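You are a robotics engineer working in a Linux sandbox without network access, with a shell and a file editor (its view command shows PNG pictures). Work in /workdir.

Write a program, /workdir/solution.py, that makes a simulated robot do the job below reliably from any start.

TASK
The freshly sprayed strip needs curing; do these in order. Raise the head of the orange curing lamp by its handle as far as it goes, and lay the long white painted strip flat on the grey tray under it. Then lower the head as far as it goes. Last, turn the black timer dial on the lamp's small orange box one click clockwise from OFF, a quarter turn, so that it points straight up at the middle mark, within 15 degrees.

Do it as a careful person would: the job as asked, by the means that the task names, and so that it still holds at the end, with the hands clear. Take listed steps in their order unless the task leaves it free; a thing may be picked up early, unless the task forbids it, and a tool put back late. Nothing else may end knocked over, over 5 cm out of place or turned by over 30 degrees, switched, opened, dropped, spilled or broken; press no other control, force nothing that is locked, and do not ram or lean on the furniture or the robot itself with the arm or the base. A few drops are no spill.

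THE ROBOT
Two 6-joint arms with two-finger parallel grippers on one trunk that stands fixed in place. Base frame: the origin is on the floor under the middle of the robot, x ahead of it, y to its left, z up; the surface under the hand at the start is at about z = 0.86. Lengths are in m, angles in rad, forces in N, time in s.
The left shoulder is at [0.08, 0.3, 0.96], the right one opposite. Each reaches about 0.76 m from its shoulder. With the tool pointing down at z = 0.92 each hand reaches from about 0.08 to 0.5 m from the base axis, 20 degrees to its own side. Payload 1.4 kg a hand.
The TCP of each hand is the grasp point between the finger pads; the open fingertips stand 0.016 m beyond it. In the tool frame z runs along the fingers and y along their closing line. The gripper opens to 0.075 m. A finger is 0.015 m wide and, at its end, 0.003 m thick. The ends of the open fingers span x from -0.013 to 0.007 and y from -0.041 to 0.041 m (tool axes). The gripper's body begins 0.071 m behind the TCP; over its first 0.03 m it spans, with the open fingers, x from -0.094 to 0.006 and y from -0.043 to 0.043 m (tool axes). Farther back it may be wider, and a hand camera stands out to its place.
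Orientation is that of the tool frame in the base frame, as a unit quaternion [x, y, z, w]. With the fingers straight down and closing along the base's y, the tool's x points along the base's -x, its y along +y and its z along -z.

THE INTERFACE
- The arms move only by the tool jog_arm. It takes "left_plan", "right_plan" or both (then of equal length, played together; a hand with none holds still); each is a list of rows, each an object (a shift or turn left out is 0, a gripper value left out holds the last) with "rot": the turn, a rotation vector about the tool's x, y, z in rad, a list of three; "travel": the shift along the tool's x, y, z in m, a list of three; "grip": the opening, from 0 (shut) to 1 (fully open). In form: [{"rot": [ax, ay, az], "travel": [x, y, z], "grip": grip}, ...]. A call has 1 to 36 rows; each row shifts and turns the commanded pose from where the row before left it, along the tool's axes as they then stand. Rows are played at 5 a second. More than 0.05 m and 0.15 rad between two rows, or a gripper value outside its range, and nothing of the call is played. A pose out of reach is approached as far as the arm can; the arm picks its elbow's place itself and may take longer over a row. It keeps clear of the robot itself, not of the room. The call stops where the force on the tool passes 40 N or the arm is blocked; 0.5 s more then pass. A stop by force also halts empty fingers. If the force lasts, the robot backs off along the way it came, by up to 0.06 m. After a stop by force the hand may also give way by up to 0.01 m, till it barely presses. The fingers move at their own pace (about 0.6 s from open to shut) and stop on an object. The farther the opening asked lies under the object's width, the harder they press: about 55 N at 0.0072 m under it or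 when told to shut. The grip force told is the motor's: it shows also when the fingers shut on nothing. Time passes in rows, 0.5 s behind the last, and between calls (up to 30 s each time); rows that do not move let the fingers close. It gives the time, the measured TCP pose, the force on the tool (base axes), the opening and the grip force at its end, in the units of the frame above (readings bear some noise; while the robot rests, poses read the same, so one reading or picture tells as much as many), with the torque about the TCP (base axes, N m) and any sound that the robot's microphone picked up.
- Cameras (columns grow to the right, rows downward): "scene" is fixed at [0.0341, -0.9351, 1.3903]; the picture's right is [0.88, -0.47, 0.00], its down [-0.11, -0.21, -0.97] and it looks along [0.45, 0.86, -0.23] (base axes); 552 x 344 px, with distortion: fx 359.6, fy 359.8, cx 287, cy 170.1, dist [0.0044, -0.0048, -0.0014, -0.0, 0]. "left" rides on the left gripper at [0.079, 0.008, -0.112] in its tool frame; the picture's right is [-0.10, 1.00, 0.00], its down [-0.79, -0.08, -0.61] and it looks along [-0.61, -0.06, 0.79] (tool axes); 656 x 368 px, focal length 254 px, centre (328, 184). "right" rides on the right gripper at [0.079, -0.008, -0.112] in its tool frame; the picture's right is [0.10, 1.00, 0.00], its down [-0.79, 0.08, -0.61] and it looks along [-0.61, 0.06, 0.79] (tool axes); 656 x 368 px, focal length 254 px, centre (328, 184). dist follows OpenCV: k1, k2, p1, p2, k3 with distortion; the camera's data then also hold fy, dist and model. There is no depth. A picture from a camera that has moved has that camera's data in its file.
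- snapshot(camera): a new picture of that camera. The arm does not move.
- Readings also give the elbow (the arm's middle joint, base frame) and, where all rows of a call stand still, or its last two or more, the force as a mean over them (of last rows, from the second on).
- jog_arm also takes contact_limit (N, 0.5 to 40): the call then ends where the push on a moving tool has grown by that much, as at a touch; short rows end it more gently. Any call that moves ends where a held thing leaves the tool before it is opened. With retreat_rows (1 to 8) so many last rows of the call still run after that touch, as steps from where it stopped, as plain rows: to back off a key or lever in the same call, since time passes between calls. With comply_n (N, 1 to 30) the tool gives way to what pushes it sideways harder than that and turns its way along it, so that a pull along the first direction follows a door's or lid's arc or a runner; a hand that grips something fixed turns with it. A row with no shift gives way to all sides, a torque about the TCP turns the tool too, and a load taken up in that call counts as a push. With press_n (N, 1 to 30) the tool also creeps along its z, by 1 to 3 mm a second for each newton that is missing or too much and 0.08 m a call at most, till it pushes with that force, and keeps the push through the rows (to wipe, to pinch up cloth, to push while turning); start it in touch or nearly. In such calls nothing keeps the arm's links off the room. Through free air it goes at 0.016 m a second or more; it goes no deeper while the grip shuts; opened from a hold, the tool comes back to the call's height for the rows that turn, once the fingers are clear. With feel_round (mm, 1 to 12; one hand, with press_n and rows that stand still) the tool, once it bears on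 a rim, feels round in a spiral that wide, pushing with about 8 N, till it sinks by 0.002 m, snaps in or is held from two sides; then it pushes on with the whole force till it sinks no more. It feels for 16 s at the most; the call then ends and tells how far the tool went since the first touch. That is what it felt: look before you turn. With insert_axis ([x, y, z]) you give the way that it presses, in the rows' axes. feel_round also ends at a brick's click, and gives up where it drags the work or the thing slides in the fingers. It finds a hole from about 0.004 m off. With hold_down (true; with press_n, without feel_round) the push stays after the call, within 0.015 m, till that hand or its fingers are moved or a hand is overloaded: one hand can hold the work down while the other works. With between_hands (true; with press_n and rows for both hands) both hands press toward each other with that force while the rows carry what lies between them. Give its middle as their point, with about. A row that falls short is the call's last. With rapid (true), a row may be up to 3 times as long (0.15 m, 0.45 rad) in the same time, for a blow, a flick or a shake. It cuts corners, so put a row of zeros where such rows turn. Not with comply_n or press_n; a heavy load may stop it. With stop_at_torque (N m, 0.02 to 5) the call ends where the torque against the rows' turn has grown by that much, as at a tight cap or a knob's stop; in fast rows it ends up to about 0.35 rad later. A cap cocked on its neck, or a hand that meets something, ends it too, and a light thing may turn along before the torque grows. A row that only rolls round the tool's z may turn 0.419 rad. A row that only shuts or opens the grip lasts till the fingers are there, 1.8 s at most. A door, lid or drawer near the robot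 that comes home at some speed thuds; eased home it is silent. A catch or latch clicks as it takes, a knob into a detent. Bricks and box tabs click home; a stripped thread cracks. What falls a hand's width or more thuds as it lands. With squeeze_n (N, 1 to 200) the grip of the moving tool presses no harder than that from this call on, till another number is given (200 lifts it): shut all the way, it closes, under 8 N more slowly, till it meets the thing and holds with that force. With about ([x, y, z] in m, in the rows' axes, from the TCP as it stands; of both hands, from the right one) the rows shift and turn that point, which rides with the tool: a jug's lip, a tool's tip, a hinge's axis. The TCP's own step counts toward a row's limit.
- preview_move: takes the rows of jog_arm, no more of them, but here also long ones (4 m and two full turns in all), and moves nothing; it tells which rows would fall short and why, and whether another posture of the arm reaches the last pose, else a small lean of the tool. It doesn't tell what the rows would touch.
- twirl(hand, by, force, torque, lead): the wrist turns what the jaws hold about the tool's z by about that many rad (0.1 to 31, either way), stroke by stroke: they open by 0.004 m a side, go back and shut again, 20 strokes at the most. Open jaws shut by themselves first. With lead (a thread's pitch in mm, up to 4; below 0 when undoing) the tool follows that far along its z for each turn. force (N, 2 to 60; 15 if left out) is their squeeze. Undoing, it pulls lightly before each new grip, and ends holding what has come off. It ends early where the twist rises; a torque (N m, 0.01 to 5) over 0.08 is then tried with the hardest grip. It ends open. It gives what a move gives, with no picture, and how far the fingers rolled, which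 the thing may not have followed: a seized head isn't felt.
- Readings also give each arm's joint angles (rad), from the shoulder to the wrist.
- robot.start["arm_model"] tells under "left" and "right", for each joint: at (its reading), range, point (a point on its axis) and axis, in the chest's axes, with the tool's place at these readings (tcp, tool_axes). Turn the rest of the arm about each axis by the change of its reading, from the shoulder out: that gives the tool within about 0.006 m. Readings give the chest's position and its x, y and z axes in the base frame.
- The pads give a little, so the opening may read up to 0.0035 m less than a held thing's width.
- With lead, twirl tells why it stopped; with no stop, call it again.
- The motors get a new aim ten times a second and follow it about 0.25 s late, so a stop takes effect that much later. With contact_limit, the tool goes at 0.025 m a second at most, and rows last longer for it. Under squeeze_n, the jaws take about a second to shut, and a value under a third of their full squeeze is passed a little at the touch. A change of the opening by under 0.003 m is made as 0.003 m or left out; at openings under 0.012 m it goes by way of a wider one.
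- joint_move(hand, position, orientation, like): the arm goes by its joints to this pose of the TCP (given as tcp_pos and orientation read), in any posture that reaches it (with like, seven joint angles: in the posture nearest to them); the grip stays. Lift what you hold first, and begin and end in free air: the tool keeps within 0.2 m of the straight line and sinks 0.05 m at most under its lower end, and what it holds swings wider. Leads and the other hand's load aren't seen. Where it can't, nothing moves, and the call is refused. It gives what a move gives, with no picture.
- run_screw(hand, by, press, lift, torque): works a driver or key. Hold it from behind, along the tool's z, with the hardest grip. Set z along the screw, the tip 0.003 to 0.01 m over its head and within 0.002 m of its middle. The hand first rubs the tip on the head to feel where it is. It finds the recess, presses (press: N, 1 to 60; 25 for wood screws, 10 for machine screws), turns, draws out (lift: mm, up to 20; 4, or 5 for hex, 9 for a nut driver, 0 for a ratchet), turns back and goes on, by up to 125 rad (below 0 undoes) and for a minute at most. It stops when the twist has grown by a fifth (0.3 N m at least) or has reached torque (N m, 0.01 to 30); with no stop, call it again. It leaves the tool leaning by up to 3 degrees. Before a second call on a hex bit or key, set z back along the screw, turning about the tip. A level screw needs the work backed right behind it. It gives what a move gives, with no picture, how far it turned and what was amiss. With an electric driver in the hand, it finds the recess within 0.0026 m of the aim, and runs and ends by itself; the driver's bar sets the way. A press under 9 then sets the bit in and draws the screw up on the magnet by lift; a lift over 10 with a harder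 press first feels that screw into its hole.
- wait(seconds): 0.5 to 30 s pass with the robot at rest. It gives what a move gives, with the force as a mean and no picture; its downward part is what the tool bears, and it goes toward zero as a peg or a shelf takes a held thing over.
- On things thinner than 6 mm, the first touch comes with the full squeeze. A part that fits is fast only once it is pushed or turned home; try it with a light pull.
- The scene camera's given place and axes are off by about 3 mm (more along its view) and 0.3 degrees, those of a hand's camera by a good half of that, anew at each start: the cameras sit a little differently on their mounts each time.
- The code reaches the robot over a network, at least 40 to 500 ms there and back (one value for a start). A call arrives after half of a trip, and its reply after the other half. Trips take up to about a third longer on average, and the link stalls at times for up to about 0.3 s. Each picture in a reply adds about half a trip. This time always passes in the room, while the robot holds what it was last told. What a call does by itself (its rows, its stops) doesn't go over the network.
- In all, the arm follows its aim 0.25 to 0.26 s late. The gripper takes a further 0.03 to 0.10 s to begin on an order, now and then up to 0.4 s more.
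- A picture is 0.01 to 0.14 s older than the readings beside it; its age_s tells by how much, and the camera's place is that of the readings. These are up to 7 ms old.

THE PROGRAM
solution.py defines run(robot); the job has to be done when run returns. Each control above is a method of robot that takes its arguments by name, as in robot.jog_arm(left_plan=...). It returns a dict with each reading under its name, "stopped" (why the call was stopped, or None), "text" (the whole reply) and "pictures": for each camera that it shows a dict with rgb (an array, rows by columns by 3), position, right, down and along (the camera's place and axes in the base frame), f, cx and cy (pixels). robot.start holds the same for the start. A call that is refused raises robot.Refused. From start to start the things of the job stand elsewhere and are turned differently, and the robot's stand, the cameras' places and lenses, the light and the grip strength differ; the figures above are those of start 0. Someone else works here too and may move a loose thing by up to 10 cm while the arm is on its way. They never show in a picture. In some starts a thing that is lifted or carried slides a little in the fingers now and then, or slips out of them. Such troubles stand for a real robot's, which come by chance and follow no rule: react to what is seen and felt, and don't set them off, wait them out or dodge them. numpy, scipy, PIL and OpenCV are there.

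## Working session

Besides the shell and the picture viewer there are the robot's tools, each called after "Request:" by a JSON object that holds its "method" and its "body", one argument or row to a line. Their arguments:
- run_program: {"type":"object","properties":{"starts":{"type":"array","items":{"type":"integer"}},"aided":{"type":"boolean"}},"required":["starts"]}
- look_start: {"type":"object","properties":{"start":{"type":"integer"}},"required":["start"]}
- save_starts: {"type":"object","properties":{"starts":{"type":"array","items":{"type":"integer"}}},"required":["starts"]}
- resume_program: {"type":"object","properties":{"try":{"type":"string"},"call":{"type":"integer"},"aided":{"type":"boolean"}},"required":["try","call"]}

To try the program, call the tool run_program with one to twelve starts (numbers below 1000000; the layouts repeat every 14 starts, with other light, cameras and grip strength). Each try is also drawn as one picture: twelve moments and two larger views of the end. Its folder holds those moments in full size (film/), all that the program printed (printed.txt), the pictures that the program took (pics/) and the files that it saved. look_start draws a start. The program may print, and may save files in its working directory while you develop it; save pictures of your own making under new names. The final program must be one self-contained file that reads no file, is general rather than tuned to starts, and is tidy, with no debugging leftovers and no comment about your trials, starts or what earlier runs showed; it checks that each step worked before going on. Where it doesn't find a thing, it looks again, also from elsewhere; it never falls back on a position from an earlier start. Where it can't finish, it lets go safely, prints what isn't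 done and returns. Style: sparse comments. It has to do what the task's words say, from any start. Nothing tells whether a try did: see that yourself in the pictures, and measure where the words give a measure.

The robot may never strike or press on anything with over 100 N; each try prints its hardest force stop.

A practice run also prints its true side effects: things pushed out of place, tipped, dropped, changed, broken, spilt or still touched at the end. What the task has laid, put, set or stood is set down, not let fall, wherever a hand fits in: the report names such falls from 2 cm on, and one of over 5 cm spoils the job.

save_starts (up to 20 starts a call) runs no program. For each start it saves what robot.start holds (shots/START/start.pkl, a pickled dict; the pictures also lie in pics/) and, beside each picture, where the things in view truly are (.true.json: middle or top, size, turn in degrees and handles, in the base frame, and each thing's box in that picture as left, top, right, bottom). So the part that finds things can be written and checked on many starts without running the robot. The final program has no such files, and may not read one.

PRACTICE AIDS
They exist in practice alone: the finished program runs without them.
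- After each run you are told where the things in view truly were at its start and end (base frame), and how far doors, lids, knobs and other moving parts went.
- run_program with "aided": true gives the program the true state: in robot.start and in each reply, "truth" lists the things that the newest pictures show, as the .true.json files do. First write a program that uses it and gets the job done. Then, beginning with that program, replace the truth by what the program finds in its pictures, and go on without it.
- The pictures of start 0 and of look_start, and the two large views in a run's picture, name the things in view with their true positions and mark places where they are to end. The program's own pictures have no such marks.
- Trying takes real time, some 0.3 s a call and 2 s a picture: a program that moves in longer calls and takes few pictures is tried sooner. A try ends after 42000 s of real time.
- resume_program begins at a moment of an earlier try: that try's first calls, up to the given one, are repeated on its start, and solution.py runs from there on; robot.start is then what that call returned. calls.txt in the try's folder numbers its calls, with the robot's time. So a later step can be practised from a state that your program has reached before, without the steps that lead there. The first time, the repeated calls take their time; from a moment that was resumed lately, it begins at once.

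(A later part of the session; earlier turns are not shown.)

Request:
{"method": "run_program", "body": {
  "starts": [0,1,2,3,11,12,23,37],
  "aided": true
}}

```text
start 0: the program ran to its end; ended at 94 s after 69 calls; force stops 1, the hardest at 40 N; side effects: none; picture: runs/007_start0/film.png
truly, at the start (base frame, m): curing lamp head middle [0.679, -0.22, 1.206], slid to 0.055 (shut 0.0, open 0.1); sprayed toe strip middle [0.551, 0.237, 0.869], turned 140.0 degrees; curing tray top [0.64, -0.22, 0.875], turned -90.0 degrees; curing timer middle [0.509, 0.037, 0.92], turned to -0.0 degrees (shut 0.0, open 180.0); bare filler strip middle [0.56, -0.56, 0.869], turned -180.0 degrees; curing lamp middle [0.68, -0.164, 1.127], turned -90.0 degrees; paint mixer middle [0.64, 0.52, 0.995], turned -90.0 degrees; standoff drawer middle [0.573, -0.5, 0.674], slid to 0.0 (shut 0.0, open 0.32); brush drawer middle [0.573, 0.1, 0.674], slid to 0.0 (shut 0.0, open 0.32); paint mixer lid middle [0.678, 0.52, 1.14], turned to -0.0 degrees (shut 0.0, open 100.0)
truly, at the end (base frame, m): curing lamp head middle [0.679, -0.22, 1.161], slid to 0.1 (shut 0.0, open 0.1); sprayed toe strip middle [0.551, 0.237, 0.869], turned 140.0 degrees; curing tray top [0.64, -0.22, 0.875], turned -90.0 degrees; curing timer middle [0.509, 0.037, 0.92], turned to 0.0 degrees (shut 0.0, open 180.0); curing lamp middle [0.68, -0.164, 1.127], turned -90.0 degrees; bare filler strip middle [0.56, -0.56, 0.869], turned -180.0 degrees
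truly, parts that move: curing lamp head slides from 0 (shut) to 100 (open) mm: 55 at the start, -0 to 100 on the way, 100 at the end; curing timer turns from 0 (shut) to 180 (open) degrees: -0 at the start, -0 to -0 on the way, 0 at the end; standoff drawer slides from 0 (shut) to 320 (open) mm: 0 at the start, 0 to 0 on the way, 0 at the end; brush drawer slides from 0 (shut) to 320 (open) mm: 0 at the start, 0 to 0 on the way, 0 at the end; paint mixer lid turns from 0 (shut) to 100 (open) degrees: -0 at the start, -0 to -0 on the way, -0 at the end

  r t67.8 n2 at [-115.5  -14.3  397.4] lag [-3.9 -1.7  8.9] [ 0.2 -1.6 -0.2] F [-8.6 -3.9 -5. ] w44.6  
  r t69.3 n3 at [-115.2  -14.5  396.9] lag [-3.7 -1.9  8.4] [ 0.1 -1.5 -0.3] F [-5.8 -1.2  0.7] w13.6  
  r t70.8 n4 at [-114.4  -13.8  395.5] lag [-6.8 -4.4 32. ] [ 1.6 -5.   0.1] F [1.7 1.8 8.4] w13.7  
  r t72.1 n2 at [-114.4  -13.4  395. ] lag [-8.9 -5.3 37.8] [ 2.2 -6.2  0.4] F [3.4 1.9 9.8] w13.7  
  r t73.1 n2 at [-114.5  -13.   393.6] lag [-10.8  -6.   44.4] [ 2.9 -7.2  0.6] F [ 0.8  1.2 10.1] w13.6  
  r t74.2 n2 at [-114.3  -12.8  391.4] lag [-12.3  -6.8  51.1] [ 3.4 -8.5  0.6] F [-2.1 -1.3  8.4] w13.6  
  r t75.3 n2 at [-114.   -13.   383.7] lag [-13.1  -7.7  52.9] [ 4.2 -9.2  0.5] F [-1.9 -1.4  8. ] w13.7  
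  r t76.4 n2 at [-114.1  -13.   377.8] lag [-12.2  -7.2  54.2] [ 4.3 -9.1  0.3] F [-0.9  0.3 10.7] w13.6  
  r t77.5 n2 at [-113.8  -12.9  371. ] lag [-11.4  -6.7  53.1] [ 4.1 -9.   0.1] F [ 0.4  0.6 10.9] w13.6  
  r t78.5 n2 at [-113.5  -13.   361.6] lag [-10.4  -6.4  50.5] [ 4.1 -9.   0.1] F [-0.8 -1.   9.6] w13.6  
  r t79.6 n2 at [-113.8  -12.9  353.3] lag [-9.6 -5.6 51.6] [ 4.2 -8.9 -0. ] F [ 0.2  0.9 10.1] w13.6  
  r t80.7 n2 at [-113.9  -12.9  344.4] lag [-8.8 -5.1 50.9] [ 4.1 -8.9  0.1] F [ 1.5  1.3 10.9] w13.6  
  r t81.8 n2 at [-113.9  -13.2  335. ] lag [-7.8 -4.9 50.3] [ 4.1 -8.9  0.1] F [ 1.6  0.7 10.2] w13.6  
  r t82.8 n2 at [-114.  -13.  325.] lag [-6.9 -4.  49.7] [ 3.9 -8.8  0.3] F [1.2 0.4 9.8] w13.7  
  r t83.9 n2 at [-113.8  -13.2  315.3] lag [-5.7 -3.6 49.7] [ 3.9 -8.7  0.5] F [ 0.6  0.4 10.5] w13.7  
  r t85.0 n2 at [-113.8  -13.1  306.5] lag [-4.6 -2.9 50.5] [ 4.  -8.7  0.6] F [ 0.3  0.5 10.1] w13.7  
  r t86.1 n2 at [-114.   -13.1  300. ] lag [-4.2 -2.5 49.8] [ 3.9 -8.6  0.7] F [-1.2  0.2 10.1] w13.7  
  r t87.2 n2 at [-114.   -13.2  297.3] lag [-3.8 -2.4 51.3] [ 3.9 -8.6  0.7] F [ 0.3  1.1 10.3] w13.7  
  r t88.3 n2 at [-114.   -13.1  295.4] lag [-3.5 -2.1 52. ] [ 3.9 -8.6  0.7] F [-1.6 -0.1 10.8] w13.7  
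  r t89.3 n2 at [-113.6  -13.1  293.1] lag [-2.9 -2.  59.2] [ 4.5 -9.9  0.8] F [-1.9  0.6 11.8] w13.7  
  r t90.6 n3 at [-114.1  -13.5  298. ] lag [ 0.5  0.  -0.6] [-0.3 -0.7 -0.3] F [-4.6 -1.4  0.2] w13.7  
  r t92.1 n3 at [-114.1  -13.5  298.3] lag [ 0.5  0.  -0.3] [-0.4 -0.6 -0.4] F [-3.3 -0.2 -2.7] w44.8  
  r t93.4 n3 at [-164.2  -11.3  302.1] lag [4.9 1.5 3. ] [-0.4 -0.9 -0.3] F [3.4 1.7 0.7] w44.8  
    pic 8 lamp OK q0.88 n60 s2 [ 641.1 -223.6  857.2] [-0.6]
    pic 8 head OK q0.94 n35 s0 [99.5] []
DOWN

start 1: the program ran to its end; ended at 104 s after 69 calls; force stops 0; side effects: none; picture: runs/007_start1/film.png
truly, at the start (base frame, m): curing lamp head middle [0.629, -0.22, 1.206], slid to 0.055 (shut 0.0, open 0.1); sprayed toe strip middle [0.485, 0.24, 0.869], turned -177.0 degrees; curing tray top [0.59, -0.22, 0.875], turned -90.0 degrees; curing timer middle [0.459, 0.037, 0.92], turned to -0.0 degrees (shut 0.0, open 180.0); bare filler strip middle [0.51, -0.56, 0.869], turned -180.0 degrees; curing lamp middle [0.63, -0.164, 1.127], turned -90.0 degrees; standoff drawer middle [0.523, -0.5, 0.674], slid to 0.0 (shut 0.0, open 0.32); brush drawer middle [0.523, 0.1, 0.674], slid to 0.0 (shut 0.0, open 0.32); paint mixer middle [0.59, 0.52, 0.995], turned -90.0 degrees; booth fan switch middle [0.379, -0.713, 1.025], turned to 0.0 degrees (shut 0.0, open 90.0)
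truly, at the end (base frame, m): curing lamp head middle [0.629, -0.22, 1.161], slid to 0.1 (shut 0.0, open 0.1); sprayed toe strip middle [0.485, 0.24, 0.869], turned -177.0 degrees; curing tray top [0.59, -0.22, 0.875], turned -90.0 degrees; curing timer middle [0.459, 0.037, 0.92], turned to 0.0 degrees (shut 0.0, open 180.0); curing lamp middle [0.63, -0.164, 1.127], turned -90.0 degrees; paint mixer middle [0.59, 0.52, 0.995], turned -90.0 degrees; paint mixer lid middle [0.628, 0.52, 1.14], turned to -0.0 degrees (shut 0.0, open 100.0); bare filler strip middle [0.51, -0.56, 0.869], turned -180.0 degrees
truly, parts that move: curing lamp head slides from 0 (shut) to 100 (open) mm: 55 at the start, -0 to 100 on the way, 100 at the end; curing timer turns from 0 (shut) to 180 (open) degrees: -0 at the start, -0 to -0 on the way, 0 at the end; standoff drawer slides from 0 (shut) to 320 (open) mm: 0 at the start, 0 to 0 on the way, 0 at the end; brush drawer slides from 0 (shut) to 320 (open) mm: 0 at the start, 0 to 0 on the way, 0 at the end; booth fan switch turns from 0 (shut) to 90 (open) degrees: 0 at the start, 0 to 0 on the way, 0 at the end; paint mixer lid turns from 0 (shut) to 100 (open) degrees: -0 at the start, -0 to -0 on the way, -0 at the end
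 1.5] [-0.1 -0.2 -0.2] F [-3.9 -1.6 -3.6] w44.7  
  r t75.2 n2 at [-114.   -15.   394.7] lag [-3.4  0.   0.7] [-0.1  0.  -0.5] F [-4.1 -1.2 -2.4] w44.7  
  r t77.0 n3 at [-113.3  -14.6  394.6] lag [-2.8  0.4  0.6] [ 0.  -0.1 -0.3] F [-3.6 -0.9  0. ] w13.8  
  r t78.6 n4 at [-112.9  -13.4  383.4] lag [-4.  -1.7 17.7] [ 2.  -3.3  0.4] F [2.6 2.4 6.2] w13.8  
  r t79.8 n2 at [-112.9  -13.7  373.7] lag [-3.6 -1.7 18.3] [ 2.  -3.3  0.4] F [1.9 1.4 6.3] w13.8  
  r t81.0 n2 at [-113.   -12.5  365. ] lag [-3.2 -0.2 19.3] [ 2.  -3.2  0.5] F [2.  1.3 5.3] w13.8  
  r t82.3 n2 at [-113.1  -13.3  357.2] lag [-2.9 -0.8 20.2] [ 1.9 -3.2  0.5] F [3.6 2.5 7.7] w13.8  
  r t83.4 n2 at [-112.9  -13.3  348.9] lag [-2.4 -0.6 19.7] [ 1.9 -3.3  0.6] F [1.8 1.9 6.2] w13.8  
  r t84.6 n2 at [-112.9  -13.2  342.6] lag [-2.1 -0.3 21.6] [ 1.9 -3.4  0.7] F [2.5 1.8 6.3] w13.8  
  r t85.9 n2 at [-112.7  -13.3  336.1] lag [-1.6 -0.2 21.4] [ 1.9 -3.4  0.8] F [0.8 0.9 5.7] w13.8  
  r t87.0 n2 at [-113.1  -12.9  329.3] lag [-1.7  0.4 21. ] [ 2.  -3.4  1.1] F [1.7 0.3 7.8] w13.8  
  r t88.2 n2 at [-112.7  -13.1  322.8] lag [-1.   0.4 21.3] [ 2.  -3.4  1.1] F [1.2 0.7 6.3] w13.8  
  r t89.4 n2 at [-112.6  -12.9  316.2] lag [-0.7  0.8 21.1] [ 2.  -3.4  1.3] F [1.2 1.1 5.9] w13.8  
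  r t90.6 n2 at [-112.6  -12.6  310.2] lag [-0.4  1.2 21.4] [ 2.  -3.4  1.3] F [1.2 0.3 5.8] w13.8  
  r t91.9 n2 at [-112.9  -12.8  306. ] lag [-0.6  1.2 21.1] [ 2.  -3.4  1.3] F [0.4 0.4 6.7] w13.8  
  r t93.1 n2 at [-113.1  -12.7  303.7] lag [-0.6  1.3 21.6] [ 2.  -3.4  1.3] F [0.9 0.7 6.5] w13.8  
  r t94.3 n2 at [-113.   -12.8  302.6] lag [-0.5  1.2 22. ] [ 1.9 -3.5  1.4] F [0.5 0.7 6.7] w13.8  
  r t95.5 n2 at [-112.8  -12.3  296.4] lag [-0.8  1.4 23.6] [ 2.7 -4.5  1.5] F [ 0.7 -0.6  6.9] w13.8  
  r t96.7 n2 at [-112.8  -12.5  294.2] lag [-0.5  1.4 26.8] [ 2.6 -4.5  1.7] F [1.7 1.7 8.8] w13.8  
  r t97.9 n2 at [-112.8  -12.5  294.1] lag [-0.4  1.5 28.8] [ 2.6 -4.5  1.7] F [2.  1.2 9.1] w13.8  
  r t99.1 n2 at [-112.5  -12.3  293.7] lag [-0.4  1.5 35.5] [ 3.2 -5.7  1.7] F [ 0.3 -0.2  9.2] w13.8  
  r t100.6 n3 at [-113.2  -13.2  295.8] lag [ 1.9  2.5 -1.4] [ 0.2 -0.   1.4] F [-4.4 -1.3 -0.1] w13.8  
  r t102.3 n3 at [-114.3  -15.4  295.7] lag [ 0.7  0.3 -1.5] [ 0.2 -0.1  0.6] F [-1.8 -0.9 -1. ] w44.7  
  r t103.7 n3 at [-167.3  -14.5  296. ] lag [ 2.7  1.2 -1.4] [-0.1  0.4  0. ] F [4.2 2.3 1.4] w44.7  
    pic 8 lamp OK q0.92 n87 s8 [ 591.2 -220.2  858.9] [0.3]
    pic 8 head OK q0.93 n40 s0 [99.6] []
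DOWN

start 2: the program ran to its end; ended at 134 s after 99 calls; force stops 2, the hardest at 40 N; side effects: none; picture: runs/007_start2/film.png
truly, at the start (base frame, m): curing lamp head middle [0.729, -0.17, 1.206], slid to 0.055 (shut 0.0, open 0.1); sprayed toe strip middle [0.6, 0.257, 0.869], turned -10.0 degrees; curing tray top [0.69, -0.17, 0.875], turned -90.0 degrees; curing timer middle [0.559, 0.087, 0.92], turned to -0.0 degrees (shut 0.0, open 180.0); bare filler strip middle [0.61, -0.51, 0.869], turned -180.0 degrees; brush drawer middle [0.623, 0.15, 0.674], slid to 0.0 (shut 0.0, open 0.32); standoff drawer middle [0.623, -0.45, 0.674], slid to 0.0 (shut 0.0, open 0.32); spray button middle [0.485, -0.663, 0.93], slid to -0.0 (shut 0.0, open 0.004); booth fan switch middle [0.479, -0.663, 1.025], turned to 0.0 degrees (shut 0.0, open 90.0); curing lamp middle [0.73, -0.114, 1.127], turned -90.0 degrees; paint mixer middle [0.69, 0.57, 0.995], turned -90.0 degrees
truly, at the end (base frame, m): curing lamp head middle [0.729, -0.17, 1.161], slid to 0.1 (shut 0.0, open 0.1); sprayed toe strip middle [0.6, 0.257, 0.869], turned -10.0 degrees; curing tray top [0.69, -0.17, 0.875], turned -90.0 degrees; curing timer middle [0.559, 0.087, 0.92], turned to 0.0 degrees (shut 0.0, open 180.0); curing lamp middle [0.73, -0.114, 1.127], turned -90.0 degrees; bare filler strip middle [0.61, -0.51, 0.869], turned -180.0 degrees
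truly, parts that move: curing lamp head slides from 0 (shut) to 100 (open) mm: 55 at the start, 0 to 100 on the way, 100 at the end; curing timer turns from 0 (shut) to 180 (open) degrees: -0 at the start, -0 to -0 on the way, 0 at the end; brush drawer slides from 0 (shut) to 320 (open) mm: 0 at the start, 0 to 0 on the way, 0 at the end; standoff drawer slides from 0 (shut) to 320 (open) mm: 0 at the start, 0 to 0 on the way, 0 at the end; spray button slides from 0 (shut) to 4 (open) mm: -0 at the start, -0 to -0 on the way, -0 at the end; booth fan switch turns from 0 (shut) to 90 (open) degrees: 0 at the start, 0 to 0 on the way, 0 at the end
 F [-2.1 -0.2 -2.4] w44.5  
  r t108.3 n4 at [-121.2  -21.6  404.2] lag [-6.1 -1.   8.6] [ 0.5 -1.1 -0.4] F [-8.9 -4.8 -6. ] w44.5  
  r t109.4 n2 at [-115.   -20.4  394.9] lag [-6.2 -0.8  8.1] [ 0.3 -0.8 -0.5] F [-1.6 -1.   0.2] w44.5  
  r t111.1 n3 at [-114.4  -19.9  393.7] lag [-5.6 -0.3  6.9] [ 0.3 -0.8 -0.7] F [-6.3 -3.1 -0.6] w13.7  
  r t112.6 n4 at [-114.5  -19.4  392. ] lag [-8.5 -4.4 32.8] [ 1.9 -4.1  0.3] F [0.3 0.4 5.1] w13.7  
  r t113.7 n2 at [-114.3  -18.7  386.7] lag [-10.8  -5.2  38.7] [ 2.6 -5.4  0. ] F [3.  1.5 8.9] w13.7  
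  r t114.8 n2 at [-113.8  -19.1  381.3] lag [-10.   -5.4  38. ] [ 2.6 -5.3 -0.2] F [3.8 2.5 8.4] w13.7  
  r t115.9 n2 at [-114.   -18.8  373.6] lag [-9.8 -4.9 35.9] [ 2.6 -5.3 -0.2] F [2.  2.3 7.9] w13.7  
  r t117.0 n2 at [-113.7  -18.9  365.6] lag [-9.  -4.6 35.7] [ 2.6 -5.3 -0.2] F [3.3 3.3 8.9] w13.7  
  r t118.1 n2 at [-113.5  -19.   358.9] lag [-8.1 -4.3 37. ] [ 2.6 -5.3 -0.3] F [3.  2.3 6.9] w13.7  
  r t119.2 n2 at [-113.7  -18.3  351.6] lag [-7.9 -3.3 36.5] [ 2.6 -5.3 -0.3] F [5.1 2.3 8. ] w13.7  
  r t120.3 n2 at [-113.1  -18.9  344.3] lag [-6.8 -3.6 36.6] [ 2.6 -5.3 -0.3] F [3.  2.6 7.8] w13.7  
  r t121.4 n2 at [-113.3  -18.5  336.5] lag [-6.4 -2.9 36.1] [ 2.6 -5.3 -0.3] F [3.5 3.1 8.4] w13.7  
  r t122.5 n2 at [-113.4  -18.6  326.6] lag [-6.  -2.6 34. ] [ 2.5 -5.1 -0.2] F [3.6 3.5 7.8] w13.7  
  r t123.6 n2 at [-113.3  -18.6  317.6] lag [-5.2 -2.3 34.9] [ 2.5 -5.2 -0.2] F [4.2 2.4 8.5] w13.7  
  r t124.6 n2 at [-113.   -18.4  307.5] lag [-4.3 -1.6 33.7] [ 2.6 -5.2 -0.1] F [2.1 3.  6.3] w13.7  
  r t125.8 n2 at [-113.2  -18.2  300.1] lag [-4.1 -1.2 33.3] [ 2.5 -5.2  0.2] F [1.9 2.2 5.8] w13.7  
  r t126.8 n2 at [-113.2  -18.3  296.1] lag [-3.7 -1.1 34.7] [ 2.6 -5.2  0.1] F [4.2 2.8 8. ] w13.7  
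  r t127.9 n2 at [-113.2  -18.2  293.6] lag [-3.4 -0.8 36.2] [ 2.5 -5.1  0.2] F [3.7 2.7 7. ] w13.7  
  r t129.0 n2 at [-113.2  -18.1  293.2] lag [-3.2 -0.6 38.3] [ 2.6 -5.2  0.3] F [4.7 2.4 8.6] w13.7  
  r t130.1 n2 at [-112.9  -17.9  292.5] lag [-3.7 -0.8 47.5] [ 3.3 -6.6  0.4] F [1.5 0.8 8.5] w13.7  
  r t131.3 n3 at [-113.6  -18.1  295.5] lag [ 1.4  2.5 -0.6] [-0.  -0.3  0.2] F [-0.2 -1.  -0.5] w13.7  
  r t132.8 n3 at [-115.1  -19.1  295.8] lag [-0.1  1.5 -0.4] [ 0.  -0.4 -0.3] F [-1.7 -1.1 -1.9] w44.5  
  r t134.1 n3 at [-167.2  -20.   298.2] lag [2.5 0.7 1.5] [-0.1 -0.3 -0.4] F [3.8 2.1 0.9] w44.5  
    pic 12 lamp OK q0.90 n79 s9 [ 688.8 -163.6  860.4] [1.1]
    pic 12 head OK q0.92 n38 s0 [99.7] []
DOWN

start 3: the program ran to its end; ended at 99 s after 72 calls; force stops 0; side effects: none; picture: runs/007_start3/film.png
truly, at the start (base frame, m): curing lamp head middle [0.679, -0.22, 1.206], slid to 0.055 (shut 0.0, open 0.1); sprayed toe strip middle [0.532, 0.253, 0.869], turned 33.0 degrees; curing tray top [0.64, -0.22, 0.875], turned -90.0 degrees; curing timer middle [0.509, 0.037, 0.92], turned to -0.0 degrees (shut 0.0, open 180.0); mixer stop button middle [0.481, 0.43, 0.967], slid to -0.0 (shut 0.0, open 0.004); bare filler strip middle [0.56, -0.56, 0.869], turned -180.0 degrees; curing lamp middle [0.68, -0.164, 1.127], turned -90.0 degrees; paint mixer middle [0.64, 0.52, 0.995], turned -90.0 degrees; standoff drawer middle [0.573, -0.5, 0.674], slid to 0.0 (shut 0.0, open 0.32); brush drawer middle [0.573, 0.1, 0.674], slid to 0.0 (shut 0.0, open 0.32); paint mixer lid middle [0.678, 0.52, 1.14], turned to -0.0 degrees (shut 0.0, open 100.0); booth fan switch middle [0.429, -0.713, 1.025], turned to 0.0 degrees (shut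 0.0, open 90.0)
truly, at the end (base frame, m): curing lamp head middle [0.679, -0.22, 1.161], slid to 0.1 (shut 0.0, open 0.1); sprayed toe strip middle [0.532, 0.253, 0.869], turned 33.0 degrees; curing tray top [0.64, -0.22, 0.875], turned -90.0 degrees; curing timer middle [0.509, 0.037, 0.92], turned to 0.0 degrees (shut 0.0, open 180.0); mixer stop button middle [0.481, 0.43, 0.967], slid to -0.0 (shut 0.0, open 0.004); curing lamp middle [0.68, -0.164, 1.127], turned -90.0 degrees; mixer start button middle [0.481, 0.5, 0.967], slid to -0.0 (shut 0.0, open 0.004); mix time dial middle [0.492, 0.62, 0.988], turned to 60.0 degrees (shut 0.0, open 120.0); bare filler strip middle [0.56, -0.56, 0.869], turned -180.0 degrees
truly, parts that move: curing lamp head slides from 0 (shut) to 100 (open) mm: 55 at the start, -0 to 100 on the way, 100 at the end; curing timer turns from 0 (shut) to 180 (open) degrees: -0 at the start, -0 to -0 on the way, 0 at the end; mixer stop button slides from 0 (shut) to 4 (open) mm: -0 at the start, -0 to -0 on the way, -0 at the end; standoff drawer slides from 0 (shut) to 320 (open) mm: 0 at the start, 0 to 0 on the way, 0 at the end; brush drawer slides from 0 (shut) to 320 (open) mm: 0 at the start, 0 to 0 on the way, 0 at the end; paint mixer lid turns from 0 (shut) to 100 (open) degrees: -0 at the start, -0 to -0 on the way, -0 at the end; booth fan switch turns from 0 (shut) to 90 (open) degrees: 0 at the start, 0 to 0 on the way, 0 at the end; mixer start button slides from 0 (shut) to 4 (open) mm: -0 at the start, -0 to -0 on the way, -0 at the end
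-0.3  0.1 -0.2] F [2.  1.3 1.1] w44.6  
  r t73.2 n2 at [-113.5  -14.   391.7] lag [ 2.8  1.6 -5.7] [-0.4  0.5 -0.2] F [ 0.4  0.  -2.1] w44.6  
  r t74.3 n2 at [-114.6  -13.1  392.4] lag [ 3.3  2.4 -8.9] [-0.7  1.1 -0.1] F [ 0.4 -0.2 -2.2] w44.6  
  r t75.4 n2 at [-114.5  -13.9  396.5] lag [ 3.8  2.4 -8.1] [-0.6  1.1 -0. ] F [-0.5  0.4 -0.9] w44.6  
  r t76.9 n3 at [-115.1  -14.   397.3] lag [ 3.2  2.3 -7.4] [-0.5  0.9 -0. ] F [ 1.4  0.8 -0.4] w13.7  
  r t78.6 n5 at [-114.   -12.2  388.8] lag [-6.1 -2.6 25.4] [ 2.  -3.9  0.1] F [ 0.1 -0.7  6.1] w13.7  
  r t79.7 n2 at [-114.   -12.3  381.9] lag [-5.9 -2.5 23.6] [ 1.9 -3.8 -0.1] F [1.8 1.1 6.6] w13.7  
  r t80.8 n2 at [-113.7  -12.1  375.1] lag [-5.3 -2.  23.7] [ 1.9 -3.7 -0.2] F [0.9 1.4 6.2] w13.7  
  r t81.8 n2 at [-113.7  -11.9  367.7] lag [-4.9 -1.7 23.1] [ 1.9 -3.6 -0.3] F [2.3 2.  5.7] w13.7  
  r t83.0 n2 at [-113.5  -12.5  359.3] lag [-4.3 -2.  22.2] [ 1.9 -3.6 -0.3] F [2.7 1.3 6. ] w13.7  
  r t84.0 n2 at [-113.6  -12.6  350.4] lag [-4.1 -1.9 21.6] [ 1.9 -3.7 -0.3] F [2.5 2.2 5.7] w13.7  
  r t85.2 n2 at [-113.4  -12.3  341.2] lag [-3.5 -1.4 21.3] [ 1.9 -3.6 -0.3] F [2.6 1.1 5.7] w13.7  
  r t86.2 n2 at [-113.3  -12.4  330.3] lag [-3.  -1.3 19.6] [ 1.8 -3.5 -0.1] F [2.3 1.9 5.4] w13.7  
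  r t87.3 n2 at [-113.9  -11.9  320.7] lag [-3.  -0.4 20.8] [ 1.8 -3.4  0.1] F [4.4 3.1 5.9] w13.7  
  r t88.4 n2 at [-113.6  -11.7  313.6] lag [-2.3 -0.  23.4] [ 1.8 -3.5  0.4] F [2.  1.6 6.5] w13.7  
  r t89.5 n2 at [-113.4  -11.4  307.6] lag [-1.8  0.5 23.2] [ 1.8 -3.4  0.6] F [1.3 1.  6.6] w13.7  
  r t90.6 n2 at [-113.4  -11.7  303.5] lag [-1.6  0.2 23. ] [ 1.9 -3.6  0.6] F [1.1 1.1 5.9] w13.7  
  r t91.8 n2 at [-113.5  -11.9  301.6] lag [-1.5  0.1 23.8] [ 1.9 -3.5  0.7] F [1.8 1.2 7. ] w13.7  
  r t92.8 n2 at [-113.3  -11.8  295.6] lag [-1.9 -0.2 27.4] [ 2.6 -4.3  0.8] F [-1.6 -0.3  5.8] w13.7  
  r t94.0 n2 at [-113.1  -11.9  294.6] lag [-1.5 -0.  31.7] [ 2.5 -4.4  0.7] F [-0.1 -0.4  7.9] w13.7  
  r t95.0 n2 at [-112.9  -11.6  294.2] lag [-1.7  0.  40.1] [ 3.  -5.8  0.8] F [ 0.   0.4 10.2] w13.7  
  r t96.3 n3 at [-113.5  -11.8  296.8] lag [ 1.4  2.  -1. ] [ 0.  -0.2  0.5] F [-1.9 -0.7 -0.2] w13.7  
  r t97.8 n3 at [-113.9  -11.8  296.7] lag [ 1.   2.  -1.1] [ 0.  -0.1  0.4] F [-0.5 -0.5 -0.2] w44.6  
  r t99.1 n3 at [-165.3  -11.   294.3] lag [ 4.5  2.8 -3.5] [-0.2  0.3  0.2] F [5.  2.8 1.7] w44.6  
    pic 8 lamp OK q0.93 n85 s15 [ 640.6 -217.5  858.3] [0.7]
    pic 8 head OK q0.91 n32 s0 [99.4] []
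DOWN

start 11: the program ran to its end; ended at 140 s after 103 calls; force stops 1, the hardest at 40 N; side effects: none; picture: runs/007_start11/film.png
truly, at the start (base frame, m): curing lamp head middle [0.729, -0.22, 1.206], slid to 0.055 (shut 0.0, open 0.1); sprayed toe strip middle [0.687, 0.215, 0.869], turned -167.0 degrees; curing tray top [0.69, -0.22, 0.875], turned -90.0 degrees; curing timer middle [0.559, 0.037, 0.92], turned to -0.0 degrees (shut 0.0, open 180.0); mixer stop button middle [0.531, 0.43, 0.967], slid to -0.0 (shut 0.0, open 0.004); mixer start button middle [0.531, 0.5, 0.967], slid to -0.0 (shut 0.0, open 0.004); bare filler strip middle [0.61, -0.56, 0.869], turned -180.0 degrees; mix time dial middle [0.542, 0.62, 0.988], turned to 60.0 degrees (shut 0.0, open 120.0); brush drawer middle [0.623, 0.1, 0.674], slid to 0.0 (shut 0.0, open 0.32); standoff drawer middle [0.623, -0.5, 0.674], slid to 0.0 (shut 0.0, open 0.32); curing lamp middle [0.73, -0.164, 1.127], turned -90.0 degrees; paint mixer middle [0.69, 0.52, 0.995], turned -90.0 degrees; spray button middle [0.485, -0.713, 0.93], slid to -0.0 (shut 0.0, open 0.004); booth fan switch middle [0.479, -0.713, 1.025], turned to 0.0 degrees (shut 0.0, open 90.0)
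truly, at the end (base frame, m): curing lamp head middle [0.729, -0.22, 1.184], slid to 0.0772 (shut 0.0, open 0.1); sprayed toe strip middle [0.687, 0.215, 0.869], turned -167.0 degrees; curing tray top [0.69, -0.22, 0.875], turned -90.0 degrees; curing timer middle [0.559, 0.037, 0.92], turned to 0.0 degrees (shut 0.0, open 180.0); mixer stop button middle [0.531, 0.43, 0.967], slid to -0.0 (shut 0.0, open 0.004); curing lamp middle [0.73, -0.164, 1.127], turned -90.0 degrees; mixer start button middle [0.531, 0.5, 0.967], slid to -0.0 (shut 0.0, open 0.004)
truly, parts that move: curing lamp head slides from 0 (shut) to 100 (open) mm: 55 at the start, 50.2 to 100 on the way, 77.2 at the end; curing timer turns from 0 (shut) to 180 (open) degrees: -0 at the start, -0 to -0 on the way, 0 at the end; mixer stop button slides from 0 (shut) to 4 (open) mm: -0 at the start, -0 to -0 on the way, -0 at the end; mixer start button slides from 0 (shut) to 4 (open) mm: -0 at the start, -0 to -0 on the way, -0 at the end; mix time dial turns from 0 (shut) to 120 (open) degrees: 60 at the start, 60 to 60 on the way, 60 at the end; brush drawer slides from 0 (shut) to 320 (open) mm: 0 at the start, 0 to 0 on the way, 0 at the end; standoff drawer slides from 0 (shut) to 320 (open) mm: 0 at the start, 0 to 0 on the way, 0 at the end; spray button slides from 0 (shut) to 4 (open) mm: -0 at the start, -0 to -0 on the way, -0 at the end
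2 lamp OK q0.90 n63 s1 [ 687.  -216.5  858.9] [0.8]
    pic 12 head OK q0.93 n30 s0 [76.8] []
  r t117.2 n2 at [-150.8   -8.6  314.3] lag [ 1.8 -5.7  2.9] [ 1.2 -1.3  1. ] F [-4.  -2.3 -1.3] w45.2  
  r t118.3 n2 at [-150.3   -8.3  318. ] lag [ 1.6 -5.   2.8] [ 1.2 -1.2  0.6] F [-4.2 -2.4 -1.9] w45.2  
  r t119.7 n4 at [-116.9  -12.   324.6] lag [-1.8 -3.   6.5] [ 1.1 -1.7  0.9] F [-5.  -2.3 -0.5] w45.2  
  r t120.7 n2 at [-112.2   -8.6  315. ] lag [ 1.1 -2.6  3.5] [ 1.3 -1.8  1.1] F [-5.4 -2.5 -1.5] w45.2  
  r t121.7 n2 at [-112.4   -8.1  315.4] lag [ 3.7 -1.7  0.8] [ 1.4 -1.9  1.4] F [ 0.1  0.2 -0.9] w45.2  
  r t122.7 n2 at [-113.5   -8.1  314.3] lag [ 5.2 -0.8 -3.1] [ 0.8 -0.7  1.3] F [-2.2 -1.4 -1.6] w45.2  
  r t123.7 n2 at [-115.5   -9.2  318.3] lag [ 4.7 -0.9 -3. ] [ 0.9 -1.1  1.1] F [4.5 2.9 1. ] w45.2  
  r t125.2 n3 at [-116.2   -9.4  319.4] lag [ 4.1 -1.1 -1.9] [ 1.1 -1.2  1.1] F [ 3.   0.3 -0.5] w13.8  
  r t126.6 n4 at [-115.7  -11.8  321.3] lag [  6.6   1.1 -32.4] [-1.2  3.7 -0.4] F [ 0.5  0.7 -7.3] w13.8  
  r t127.8 n3 at [-116.   -11.8  322.6] lag [ 12.2   4.2 -50.6] [-2.3  6.5 -0.6] F [ -3.4  -0.8 -13. ] w13.8  
  r t129.0 n3 at [-116.7  -12.3  323.5] lag [ 18.3   7.3 -67.8] [-3.2  9.4 -0.6] F [  3.1   3.5 -11.5] w13.8  
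  r t130.2 n3 at [-116.7  -12.6  324.7] lag [ 25.6  10.9 -84.1] [-4.3 12.  -0.8] F [  1.8   2.7 -17.5] w13.8  
  r t131.4 n3 at [-117.   -13.1  325.9] lag [  33.4   14.7 -100.5] [-5.3 14.6 -0.8] F [  0.2   1.8 -21.8] w13.8  
  r t132.4 n2 at [-117.1  -13.2  326.4] lag [  37.7   16.9 -108.6] [-5.9 16.  -0.9] F [ -0.2   1.5 -24.8] w13.8  
  r t133.5 n2 at [-117.4  -13.3  326.8] lag [  41.9   19.2 -116.6] [-6.5 17.2 -0.8] F [  4.3   4.6 -21.8] w13.8  
  r t134.5 n2 at [-117.6  -13.   327.8] lag [  46.4   22.  -124. ] [-6.9 18.5 -0.9] F [  4.1   2.9 -26.9] w13.8  
  r t135.7 n2 at [-116.5  -11.1  320.2] lag [  52.5   26.5 -140.2] [-7.7 21.  -0.6] F [-4.9 -2.  -4.3] w13.8 stopped in row 2 (right hand): the arm was blocked; the commanded pose is now the measured one 
  r t136.7 n2 at [-115.9  -10.6  319.7] lag [-0.8 -1.5 -0.4] [ 0.1  0.5 -0. ] F [-1.4 -0.3 -1.9] w13.8  
  r t138.1 n3 at [-115.5  -10.6  323.4] lag [-0.5 -1.6  3.2] [ 0.3 -0.7 -0.1] F [ 0.5  0.1 -0.9] w44.7  
  r t139.3 n3 at [-167.1  -11.   326.2] lag [ 2.4 -2.   5.5] [ 0.4 -1.1 -0. ] F [ 4.6  2.8 -0.1] w44.7  
    pic 13 lamp OK q0.89 n56 s1 [ 687.2 -216.3  858.9] [0.8]
    pic 13 head OK q0.97 n31 s0 [76.6] []
UNFINISHED the lamp head does not go to its stop

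start 12: the program ran to its end; ended at 89 s after 71 calls; force stops 1, the hardest at 40 N; side effects: none; picture: runs/007_start12/film.png
truly, at the start (base frame, m): curing lamp head middle [0.729, -0.22, 1.206], slid to 0.055 (shut 0.0, open 0.1); sprayed toe strip middle [0.63, 0.154, 0.869], turned -174.0 degrees; curing timer middle [0.559, 0.037, 0.92], turned to -0.0 degrees (shut 0.0, open 180.0); mixer stop button middle [0.531, 0.43, 0.967], slid to -0.0 (shut 0.0, open 0.004); mixer start button middle [0.531, 0.5, 0.967], slid to -0.0 (shut 0.0, open 0.004); bare filler strip middle [0.61, -0.56, 0.869], turned -180.0 degrees; brush drawer middle [0.623, 0.1, 0.674], slid to 0.0 (shut 0.0, open 0.32); mix time dial middle [0.542, 0.62, 0.988], turned to 60.0 degrees (shut 0.0, open 120.0); standoff drawer middle [0.623, -0.5, 0.674], slid to 0.0 (shut 0.0, open 0.32); curing lamp middle [0.73, -0.164, 1.127], turned -90.0 degrees; paint mixer middle [0.69, 0.52, 0.995], turned -90.0 degrees; spray button middle [0.485, -0.713, 0.93], slid to -0.0 (shut 0.0, open 0.004); booth fan switch middle [0.479, -0.713, 1.025], turned to 0.0 degrees (shut 0.0, open 90.0)
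truly, at the end (base frame, m): curing lamp head middle [0.729, -0.22, 1.161], slid to 0.1 (shut 0.0, open 0.1); sprayed toe strip middle [0.63, 0.154, 0.869], turned -174.0 degrees; curing tray top [0.69, -0.22, 0.875], turned -90.0 degrees; curing timer middle [0.559, 0.037, 0.92], turned to 0.0 degrees (shut 0.0, open 180.0); curing lamp middle [0.73, -0.164, 1.127], turned -90.0 degrees; mixer stop button middle [0.531, 0.43, 0.967], slid to -0.0 (shut 0.0, open 0.004); mixer start button middle [0.531, 0.5, 0.967], slid to -0.0 (shut 0.0, open 0.004)
truly, parts that move: curing lamp head slides from 0 (shut) to 100 (open) mm: 55 at the start, -0 to 100 on the way, 100 at the end; curing timer turns from 0 (shut) to 180 (open) degrees: -0 at the start, -0 to -0 on the way, 0 at the end; mixer stop button slides from 0 (shut) to 4 (open) mm: -0 at the start, -0 to -0 on the way, -0 at the end; mixer start button slides from 0 (shut) to 4 (open) mm: -0 at the start, -0 to -0 on the way, -0 at the end; brush drawer slides from 0 (shut) to 320 (open) mm: 0 at the start, 0 to 0 on the way, 0 at the end; mix time dial turns from 0 (shut) to 120 (open) degrees: 60 at the start, 60 to 60 on the way, 60 at the end; standoff drawer slides from 0 (shut) to 320 (open) mm: 0 at the start, 0 to 0 on the way, 0 at the end; spray button slides from 0 (shut) to 4 (open) mm: -0 at the start, -0 to -0 on the way, -0 at the end
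.5 -4.1 29.5] [ 1.7 -4.5  0.2] F [2.4 1.6 5.1] w13.5  
  r t66.3 n2 at [-114.9    3.3  377. ] lag [-8.5 -4.2 28.8] [ 1.8 -4.6  0.1] F [5.  4.5 7.1] w13.5  
  r t67.3 n2 at [-114.6    3.   371.3] lag [-7.9 -4.4 28.3] [ 1.8 -4.6  0.1] F [6.6 3.9 7.4] w13.5  
  r t68.3 n2 at [-114.7    3.3  366. ] lag [-7.7 -3.8 28.8] [ 1.8 -4.6  0.1] F [4.3 2.9 6.1] w13.5  
  r t69.3 n2 at [-114.2    3.6  360.8] lag [-7.  -3.4 28.9] [ 1.8 -4.6  0.1] F [1.1 2.3 5.5] w13.5  
  r t70.2 n2 at [-114.4    3.6  354.9] lag [-6.8 -3.2 28.2] [ 1.8 -4.6  0.1] F [4.  1.6 5.5] w13.5  
  r t71.2 n2 at [-114.2    3.4  349.6] lag [-6.3 -3.2 28.7] [ 1.8 -4.6  0.1] F [2.2 2.1 6.7] w13.5  
  r t72.2 n2 at [-114.1    3.4  344.5] lag [-5.9 -3.1 29.1] [ 1.8 -4.6  0.1] F [2.6 2.4 5.5] w13.5  
  r t73.2 n2 at [-114.2    4.   339.2] lag [-5.8 -2.3 28.9] [ 1.8 -4.6  0.1] F [5.4 3.2 8. ] w13.5  
  r t74.2 n2 at [-113.9    4.   333.6] lag [-5.2 -2.2 28.6] [ 1.7 -4.5  0. ] F [3.3 2.5 6.1] w13.5  
  r t75.2 n2 at [-114.     3.7  328.3] lag [-5.  -2.3 28.8] [ 1.7 -4.6  0. ] F [3.5 2.1 5.9] w13.5  
  r t76.1 n2 at [-113.9    3.9  323.1] lag [-4.7 -1.9 28.9] [ 1.7 -4.6  0. ] F [3.6 1.8 5.8] w13.5  
  r t77.1 n2 at [-114.1    4.3  317.6] lag [-4.6 -1.5 28.6] [ 1.7 -4.6  0.2] F [4.1 3.1 5.7] w13.5  
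  r t78.1 n2 at [-113.9    3.6  312.1] lag [-4.1 -2.  28.6] [ 1.7 -4.7  0.3] F [5.5 3.1 5.3] w13.5  
  r t79.1 n2 at [-114.     3.8  309.2] lag [-4.  -1.7 29.5] [ 1.7 -4.7  0.3] F [3.7 2.2 5.6] w13.5  
  r t80.0 n2 at [-113.8    4.1  307.4] lag [-3.7 -1.4 29.6] [ 1.7 -4.7  0.3] F [4.3 3.  5. ] w13.5  
  r t81.0 n2 at [-113.8    3.8  304. ] lag [-4.7 -2.2 36.8] [ 2.5 -5.5  0.5] F [-0.7  0.5  5.3] w13.5  
  r t82.0 n2 at [-114.     3.7  302.7] lag [-4.8 -2.2 37.3] [ 2.5 -5.5  0.5] F [1.5 0.7 6. ] w13.5  
  r t83.0 n2 at [-113.7    3.9  295.5] lag [-5.5 -2.6 40.3] [ 2.9 -6.8  0.6] F [0.7 2.  6.3] w13.5  
  r t84.0 n2 at [-113.6    4.   293.8] lag [-4.9 -2.2 44.7] [ 2.9 -6.9  0.7] F [-0.3  0.4  7.2] w13.5  
  r t84.9 n2 at [-113.5    4.2  293. ] lag [-5.2 -2.3 55. ] [ 3.5 -8.   0.9] F [ 0.4  1.9 10.4] w13.5  
  r t86.1 n3 at [-114.2    3.6  296.6] lag [ 0.6  0.9 -0.7] [-0.1 -0.5  0.4] F [-4.6 -0.6  0.7] w13.5  
  r t87.9 n3 at [-114.3    4.4  296.2] lag [ 0.5  1.7 -1.1] [-0.  -0.7  0.4] F [-0.3 -0.4  0. ] w44.5  
  r t89.1 n3 at [-165.5    2.1  300.1] lag [ 4.  -1.1  2.3] [-0.3 -0.8  0.6] F [4.  0.8 0.2] w44.5  
    pic 8 lamp OK q0.87 n75 s10 [ 690.6 -217.2  859.1] [0.5]
    pic 8 head OK q0.97 n37 s0 [99.9] []
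DOWN

start 23: the program ran to its end; ended at 113 s after 72 calls; force stops 0; side effects: none; picture: runs/007_start23/film.png
truly, at the start (base frame, m): curing lamp head middle [0.629, -0.17, 1.206], slid to 0.055 (shut 0.0, open 0.1); sprayed toe strip middle [0.5, 0.274, 0.869], turned 35.0 degrees; curing timer middle [0.459, 0.087, 0.92], turned to -0.0 degrees (shut 0.0, open 180.0); bare filler strip middle [0.51, -0.51, 0.869], turned -180.0 degrees; standoff drawer middle [0.523, -0.45, 0.674], slid to 0.0 (shut 0.0, open 0.32); brush drawer middle [0.523, 0.15, 0.674], slid to 0.0 (shut 0.0, open 0.32); curing lamp middle [0.63, -0.114, 1.127], turned -90.0 degrees; paint mixer middle [0.59, 0.57, 0.995], turned -90.0 degrees; mix time dial middle [0.442, 0.67, 0.988], turned to 60.0 degrees (shut 0.0, open 120.0); paint mixer lid middle [0.628, 0.57, 1.14], turned to -0.0 degrees (shut 0.0, open 100.0)
truly, at the end (base frame, m): curing lamp head middle [0.629, -0.17, 1.161], slid to 0.1 (shut 0.0, open 0.1); sprayed toe strip middle [0.5, 0.274, 0.869], turned 35.0 degrees; curing tray top [0.59, -0.17, 0.875], turned -90.0 degrees; curing timer middle [0.459, 0.087, 0.92], turned to 0.0 degrees (shut 0.0, open 180.0); curing lamp middle [0.63, -0.114, 1.127], turned -90.0 degrees; bare filler strip middle [0.51, -0.51, 0.869], turned -180.0 degrees
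truly, parts that move: curing lamp head slides from 0 (shut) to 100 (open) mm: 55 at the start, -0 to 100 on the way, 100 at the end; curing timer turns from 0 (shut) to 180 (open) degrees: -0 at the start, -0 to -0 on the way, 0 at the end; standoff drawer slides from 0 (shut) to 320 (open) mm: 0 at the start, 0 to 0 on the way, 0 at the end; brush drawer slides from 0 (shut) to 320 (open) mm: 0 at the start, 0 to 0 on the way, 0 at the end; mix time dial turns from 0 (shut) to 120 (open) degrees: 60 at the start, 60 to 60 on the way, 60 at the end; paint mixer lid turns from 0 (shut) to 100 (open) degrees: -0 at the start, -0 to -0 on the way, -0 at the end
1] F [-4.1 -2.7 -3.2] w44.9  
  r t81.9 n4 at [-118.4  -14.7  396.7] lag [-3.4 -0.9  0.9] [ 0.1 -0.1 -0.2] F [-2.8 -2.  -2.7] w44.9  
  r t83.2 n2 at [-115.1  -12.8  395.7] lag [-3.5  0.1  0.7] [ 0.2 -0.1 -0.3] F [-3.5 -3.  -2.5] w44.9  
  r t84.9 n3 at [-114.5  -12.2  395.5] lag [-2.9  0.7  0.6] [ 0.2 -0.1  0. ] F [-3.8 -1.  -0.4] w13.7  
  r t86.6 n4 at [-114.3  -11.6  385.9] lag [-4.7 -2.3 20. ] [ 2.4 -3.3  0.2] F [3.3 2.5 8.5] w13.7  
  r t87.9 n2 at [-114.1  -11.4  378.2] lag [-4.2 -1.9 20.5] [ 2.4 -3.4  0.1] F [0.6 0.7 5.8] w13.7  
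  r t89.2 n2 at [-113.9  -11.4  369.7] lag [-3.6 -1.6 19.6] [ 2.4 -3.4  0.1] F [1.9 2.9 6.4] w13.7  
  r t90.5 n2 at [-114.   -11.5  361.3] lag [-3.4 -1.4 19.7] [ 2.4 -3.4  0.1] F [3.6 3.9 7.1] w13.7  
  r t91.8 n2 at [-113.9  -11.1  352.8] lag [-3.1 -0.8 19.5] [ 2.2 -3.4  0.2] F [0.8 1.5 6.7] w13.7  
  r t93.0 n2 at [-114.1  -11.1  344.8] lag [-2.8 -0.4 20.2] [ 2.3 -3.4  0.4] F [1.8 2.7 6.1] w13.7  
  r t94.4 n2 at [-114.2  -10.9  335.4] lag [-2.6  0.  18.6] [ 2.3 -3.3  0.7] F [2.2 1.3 6.5] w13.7  
  r t95.6 n2 at [-114.1  -10.8  327.9] lag [-2.2  0.4 20.6] [ 2.3 -3.4  1. ] F [1.1 1.5 6.8] w13.7  
  r t96.9 n2 at [-114.3  -10.6  321.4] lag [-2.1  0.8 21.5] [ 2.3 -3.4  1. ] F [-0.3  0.2  6.6] w13.7  
  r t98.2 n2 at [-114.3  -10.6  314.7] lag [-1.8  1.1 21.3] [ 2.4 -3.3  1.1] F [0.9 1.7 6.6] w13.7  
  r t99.5 n2 at [-114.   -10.5  309.7] lag [-1.3  1.3 22.1] [ 2.4 -3.3  1.1] F [-0.2  1.3  6.9] w13.7  
  r t100.7 n2 at [-114.   -10.5  306.1] lag [-1.2  1.4 21.7] [ 2.4 -3.5  1.1] F [-1.4  0.9  5.8] w13.7  
  r t102.0 n2 at [-114.3  -10.3  304.3] lag [-1.3  1.8 22.4] [ 2.3 -3.3  1.1] F [0.6 1.6 7.1] w13.7  
  r t103.4 n2 at [-114.   -10.1  296.3] lag [-1.5  1.5 22.7] [ 3.1 -4.2  1.2] F [-1.   0.1  5. ] w13.7  
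  r t104.7 n2 at [-114.  -10.  294.] lag [-1.1  2.  27.1] [ 3.1 -4.2  1.2] F [-1.8 -0.1  7.5] w13.7  
  r t106.0 n2 at [-113.9  -10.1  294. ] lag [-1.   2.  29.1] [ 3.1 -4.3  1.3] F [0.5 0.7 9.2] w13.7  
  r t107.3 n2 at [-113.6   -9.7  293.7] lag [-0.8  2.1 36. ] [ 3.8 -5.6  1.6] F [-0.7  1.  10.1] w13.7  
  r t108.7 n3 at [-114.3  -10.4  296.2] lag [ 0.7  3.4 -1. ] [ 0.1 -0.2  0.8] F [-0.9 -0.1  0.3] w13.7  
  r t110.5 n3 at [-115.1  -11.7  296.4] lag [-0.1  2.1 -0.9] [ 0.2 -0.2  0.3] F [-2.6 -0.7 -1.1] w44.9  
  r t111.9 n3 at [-167.6  -10.3  294.9] lag [ 2.4  3.3 -3.4] [-0.5  0.7 -0. ] F [ 3.8  2.1 -0.3] w44.9  
    pic 8 lamp OK q0.95 n103 s6 [ 590.1 -167.4  859.6] [1.]
    pic 8 head OK q0.96 n26 s0 [99.] []
DOWN

start 37: the program ran to its end; ended at 104 s after 86 calls; force stops 1, the hardest at 40 N; side effects: none; picture: runs/007_start37/film.png
truly, at the start (base frame, m): curing lamp head middle [0.629, -0.17, 1.206], slid to 0.055 (shut 0.0, open 0.1); sprayed toe strip middle [0.5, 0.274, 0.869], turned 35.0 degrees; curing tray top [0.59, -0.17, 0.875], turned -90.0 degrees; curing timer middle [0.459, 0.087, 0.92], turned to -0.0 degrees (shut 0.0, open 180.0); bare filler strip middle [0.51, -0.51, 0.869], turned -180.0 degrees; standoff drawer middle [0.523, -0.45, 0.674], slid to 0.0 (shut 0.0, open 0.32); brush drawer middle [0.523, 0.15, 0.674], slid to 0.0 (shut 0.0, open 0.32); curing lamp middle [0.63, -0.114, 1.127], turned -90.0 degrees; paint mixer middle [0.59, 0.57, 0.995], turned -90.0 degrees; booth fan switch middle [0.379, -0.663, 1.025], turned to 0.0 degrees (shut 0.0, open 90.0); paint mixer lid middle [0.628, 0.57, 1.14], turned to -0.0 degrees (shut 0.0, open 100.0)
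truly, at the end (base frame, m): curing lamp head middle [0.629, -0.17, 1.161], slid to 0.1 (shut 0.0, open 0.1); sprayed toe strip middle [0.5, 0.274, 0.869], turned 35.0 degrees; curing tray top [0.59, -0.17, 0.875], turned -90.0 degrees; curing timer middle [0.459, 0.087, 0.92], turned to 0.0 degrees (shut 0.0, open 180.0); curing lamp middle [0.63, -0.114, 1.127], turned -90.0 degrees; bare filler strip middle [0.51, -0.51, 0.869], turned -180.0 degrees
truly, parts that move: curing lamp head slides from 0 (shut) to 100 (open) mm: 55 at the start, 0 to 100 on the way, 100 at the end; curing timer turns from 0 (shut) to 180 (open) degrees: -0 at the start, -0 to -0 on the way, 0 at the end; standoff drawer slides from 0 (shut) to 320 (open) mm: 0 at the start, 0 to 0 on the way, 0 at the end; brush drawer slides from 0 (shut) to 320 (open) mm: 0 at the start, 0 to 0 on the way, 0 at the end; booth fan switch turns from 0 (shut) to 90 (open) degrees: 0 at the start, 0 to 0 on the way, 0 at the end; paint mixer lid turns from 0 (shut) to 100 (open) degrees: -0 at the start, -0 to -0 on the way, -0 at the end
13.7  
  r t81.3 n2 at [-113.9  -12.8  356.3] lag [-6.8 -5.1 51.1] [ 5.4 -8.   0.5] F [-0.1  1.6 11.5] w13.7  
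  r t82.3 n2 at [-114.4  -12.8  352.8] lag [-7.  -4.8 51.4] [ 5.4 -8.   0.5] F [ 1.6  2.1 11.2] w13.7  
  r t83.3 n2 at [-114.1  -13.   349.7] lag [-6.4 -4.7 51.8] [ 5.4 -8.   0.5] F [ 0.3  1.2 10.6] w13.7  
  r t84.3 n2 at [-114.1  -12.8  346.8] lag [-6.1 -4.3 51.9] [ 5.4 -8.   0.5] F [ 0.   0.8 11.8] w13.7  
  r t85.3 n2 at [-114.3  -12.7  344.4] lag [-6.  -4.  52.4] [ 5.3 -8.   0.7] F [-0.7  0.2 12.3] w13.7  
  r t86.3 n2 at [-114.2  -12.7  341.2] lag [-5.7 -3.8 51.6] [ 5.3 -8.   0.7] F [-1.4  0.8 11.5] w13.7  
  r t87.3 n2 at [-114.6  -12.8  338.8] lag [-5.8 -3.7 52.3] [ 5.4 -8.   0.9] F [-0.1  0.6 11.8] w13.7  
  r t88.3 n2 at [-114.5  -12.6  335.5] lag [-5.5 -3.3 51.4] [ 5.4 -8.   0.9] F [ 0.   0.9 12.1] w13.7  
  r t89.4 n2 at [-114.3  -12.7  333.4] lag [-5.1 -3.1 52.5] [ 5.4 -8.   0.9] F [-1.7  0.  10.7] w13.7  
  r t90.4 n2 at [-114.3  -12.8  331. ] lag [-4.9 -3.  52.3] [ 5.4 -8.   0.9] F [-0.6  1.1 11.3] w13.7  
  r t91.4 n2 at [-114.3  -12.5  327.5] lag [-4.6 -2.7 51. ] [ 5.4 -8.   0.9] F [-1.   1.7 11.8] w13.7  
  r t92.4 n2 at [-114.4  -12.4  325.9] lag [-4.4 -2.3 52.9] [ 5.4 -8.   0.9] F [-1.3  0.4 11.8] w13.7  
  r t93.4 n2 at [-114.3  -12.6  318.5] lag [-4.3 -2.5 54.2] [ 6.1 -8.9  0.8] F [-0.9  0.5 11.8] w13.7  
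  r t94.3 n2 at [-114.2  -12.1  311. ] lag [-3.6 -1.4 53.3] [ 6.1 -8.8  0.8] F [-1.5  0.1 12.1] w13.7  
  r t95.3 n2 at [-114.2  -12.   304. ] lag [-2.9 -0.7 52.5] [ 6.  -8.7  0.8] F [-1.3 -0.3 11.7] w13.7  
  r t96.3 n2 at [-114.3  -12.3  300.1] lag [-2.5 -0.6 53.1] [ 6.  -8.7  0.8] F [-0.4  0.6 12. ] w13.7  
  r t97.3 n2 at [-114.4  -12.2  296.6] lag [-2.5 -0.4 52.2] [ 6.1 -8.7  0.9] F [-1.4  0.6 12.1] w13.7  
  r t98.3 n2 at [-114.7  -12.2  293.4] lag [-2.5 -0.1 52. ] [ 6.1 -8.7  0.9] F [-2.   1.2 12.1] w13.7  
  r t99.3 n2 at [-114.4  -12.1  292.9] lag [-1.8  0.3 54.5] [ 6.  -8.8  1. ] F [ 0.9  2.4 13.3] w13.7  
  r t100.3 n2 at [-114.1  -11.7  292.3] lag [-1.1  0.9 61.5] [ 6.8 -9.6  1.2] F [-0.3  1.9 14.5] w13.7  
  r t101.5 n3 at [-114.8  -13.3  297.3] lag [ 0.1  1.2 -1.1] [-0.1 -0.3  0.1] F [0.2 3.1 0.5] w13.7  
  r t102.9 n3 at [-114.7  -13.8  297.3] lag [ 0.2  0.7 -1.1] [-0.2 -0.3  0.2] F [-1.  -0.4 -3.7] w44.8  
  r t104.1 n3 at [-166.2  -13.3  304.6] lag [3.6 0.6 5. ] [-0.2 -0.6 -0.3] F [3.1 1.7 1.4] w44.8  
    pic 8 lamp OK q0.93 n89 s4 [ 591.3 -166.8  859.9] [0.8]
    pic 8 head OK q0.96 n28 s0 [98.4] []
DOWN
```

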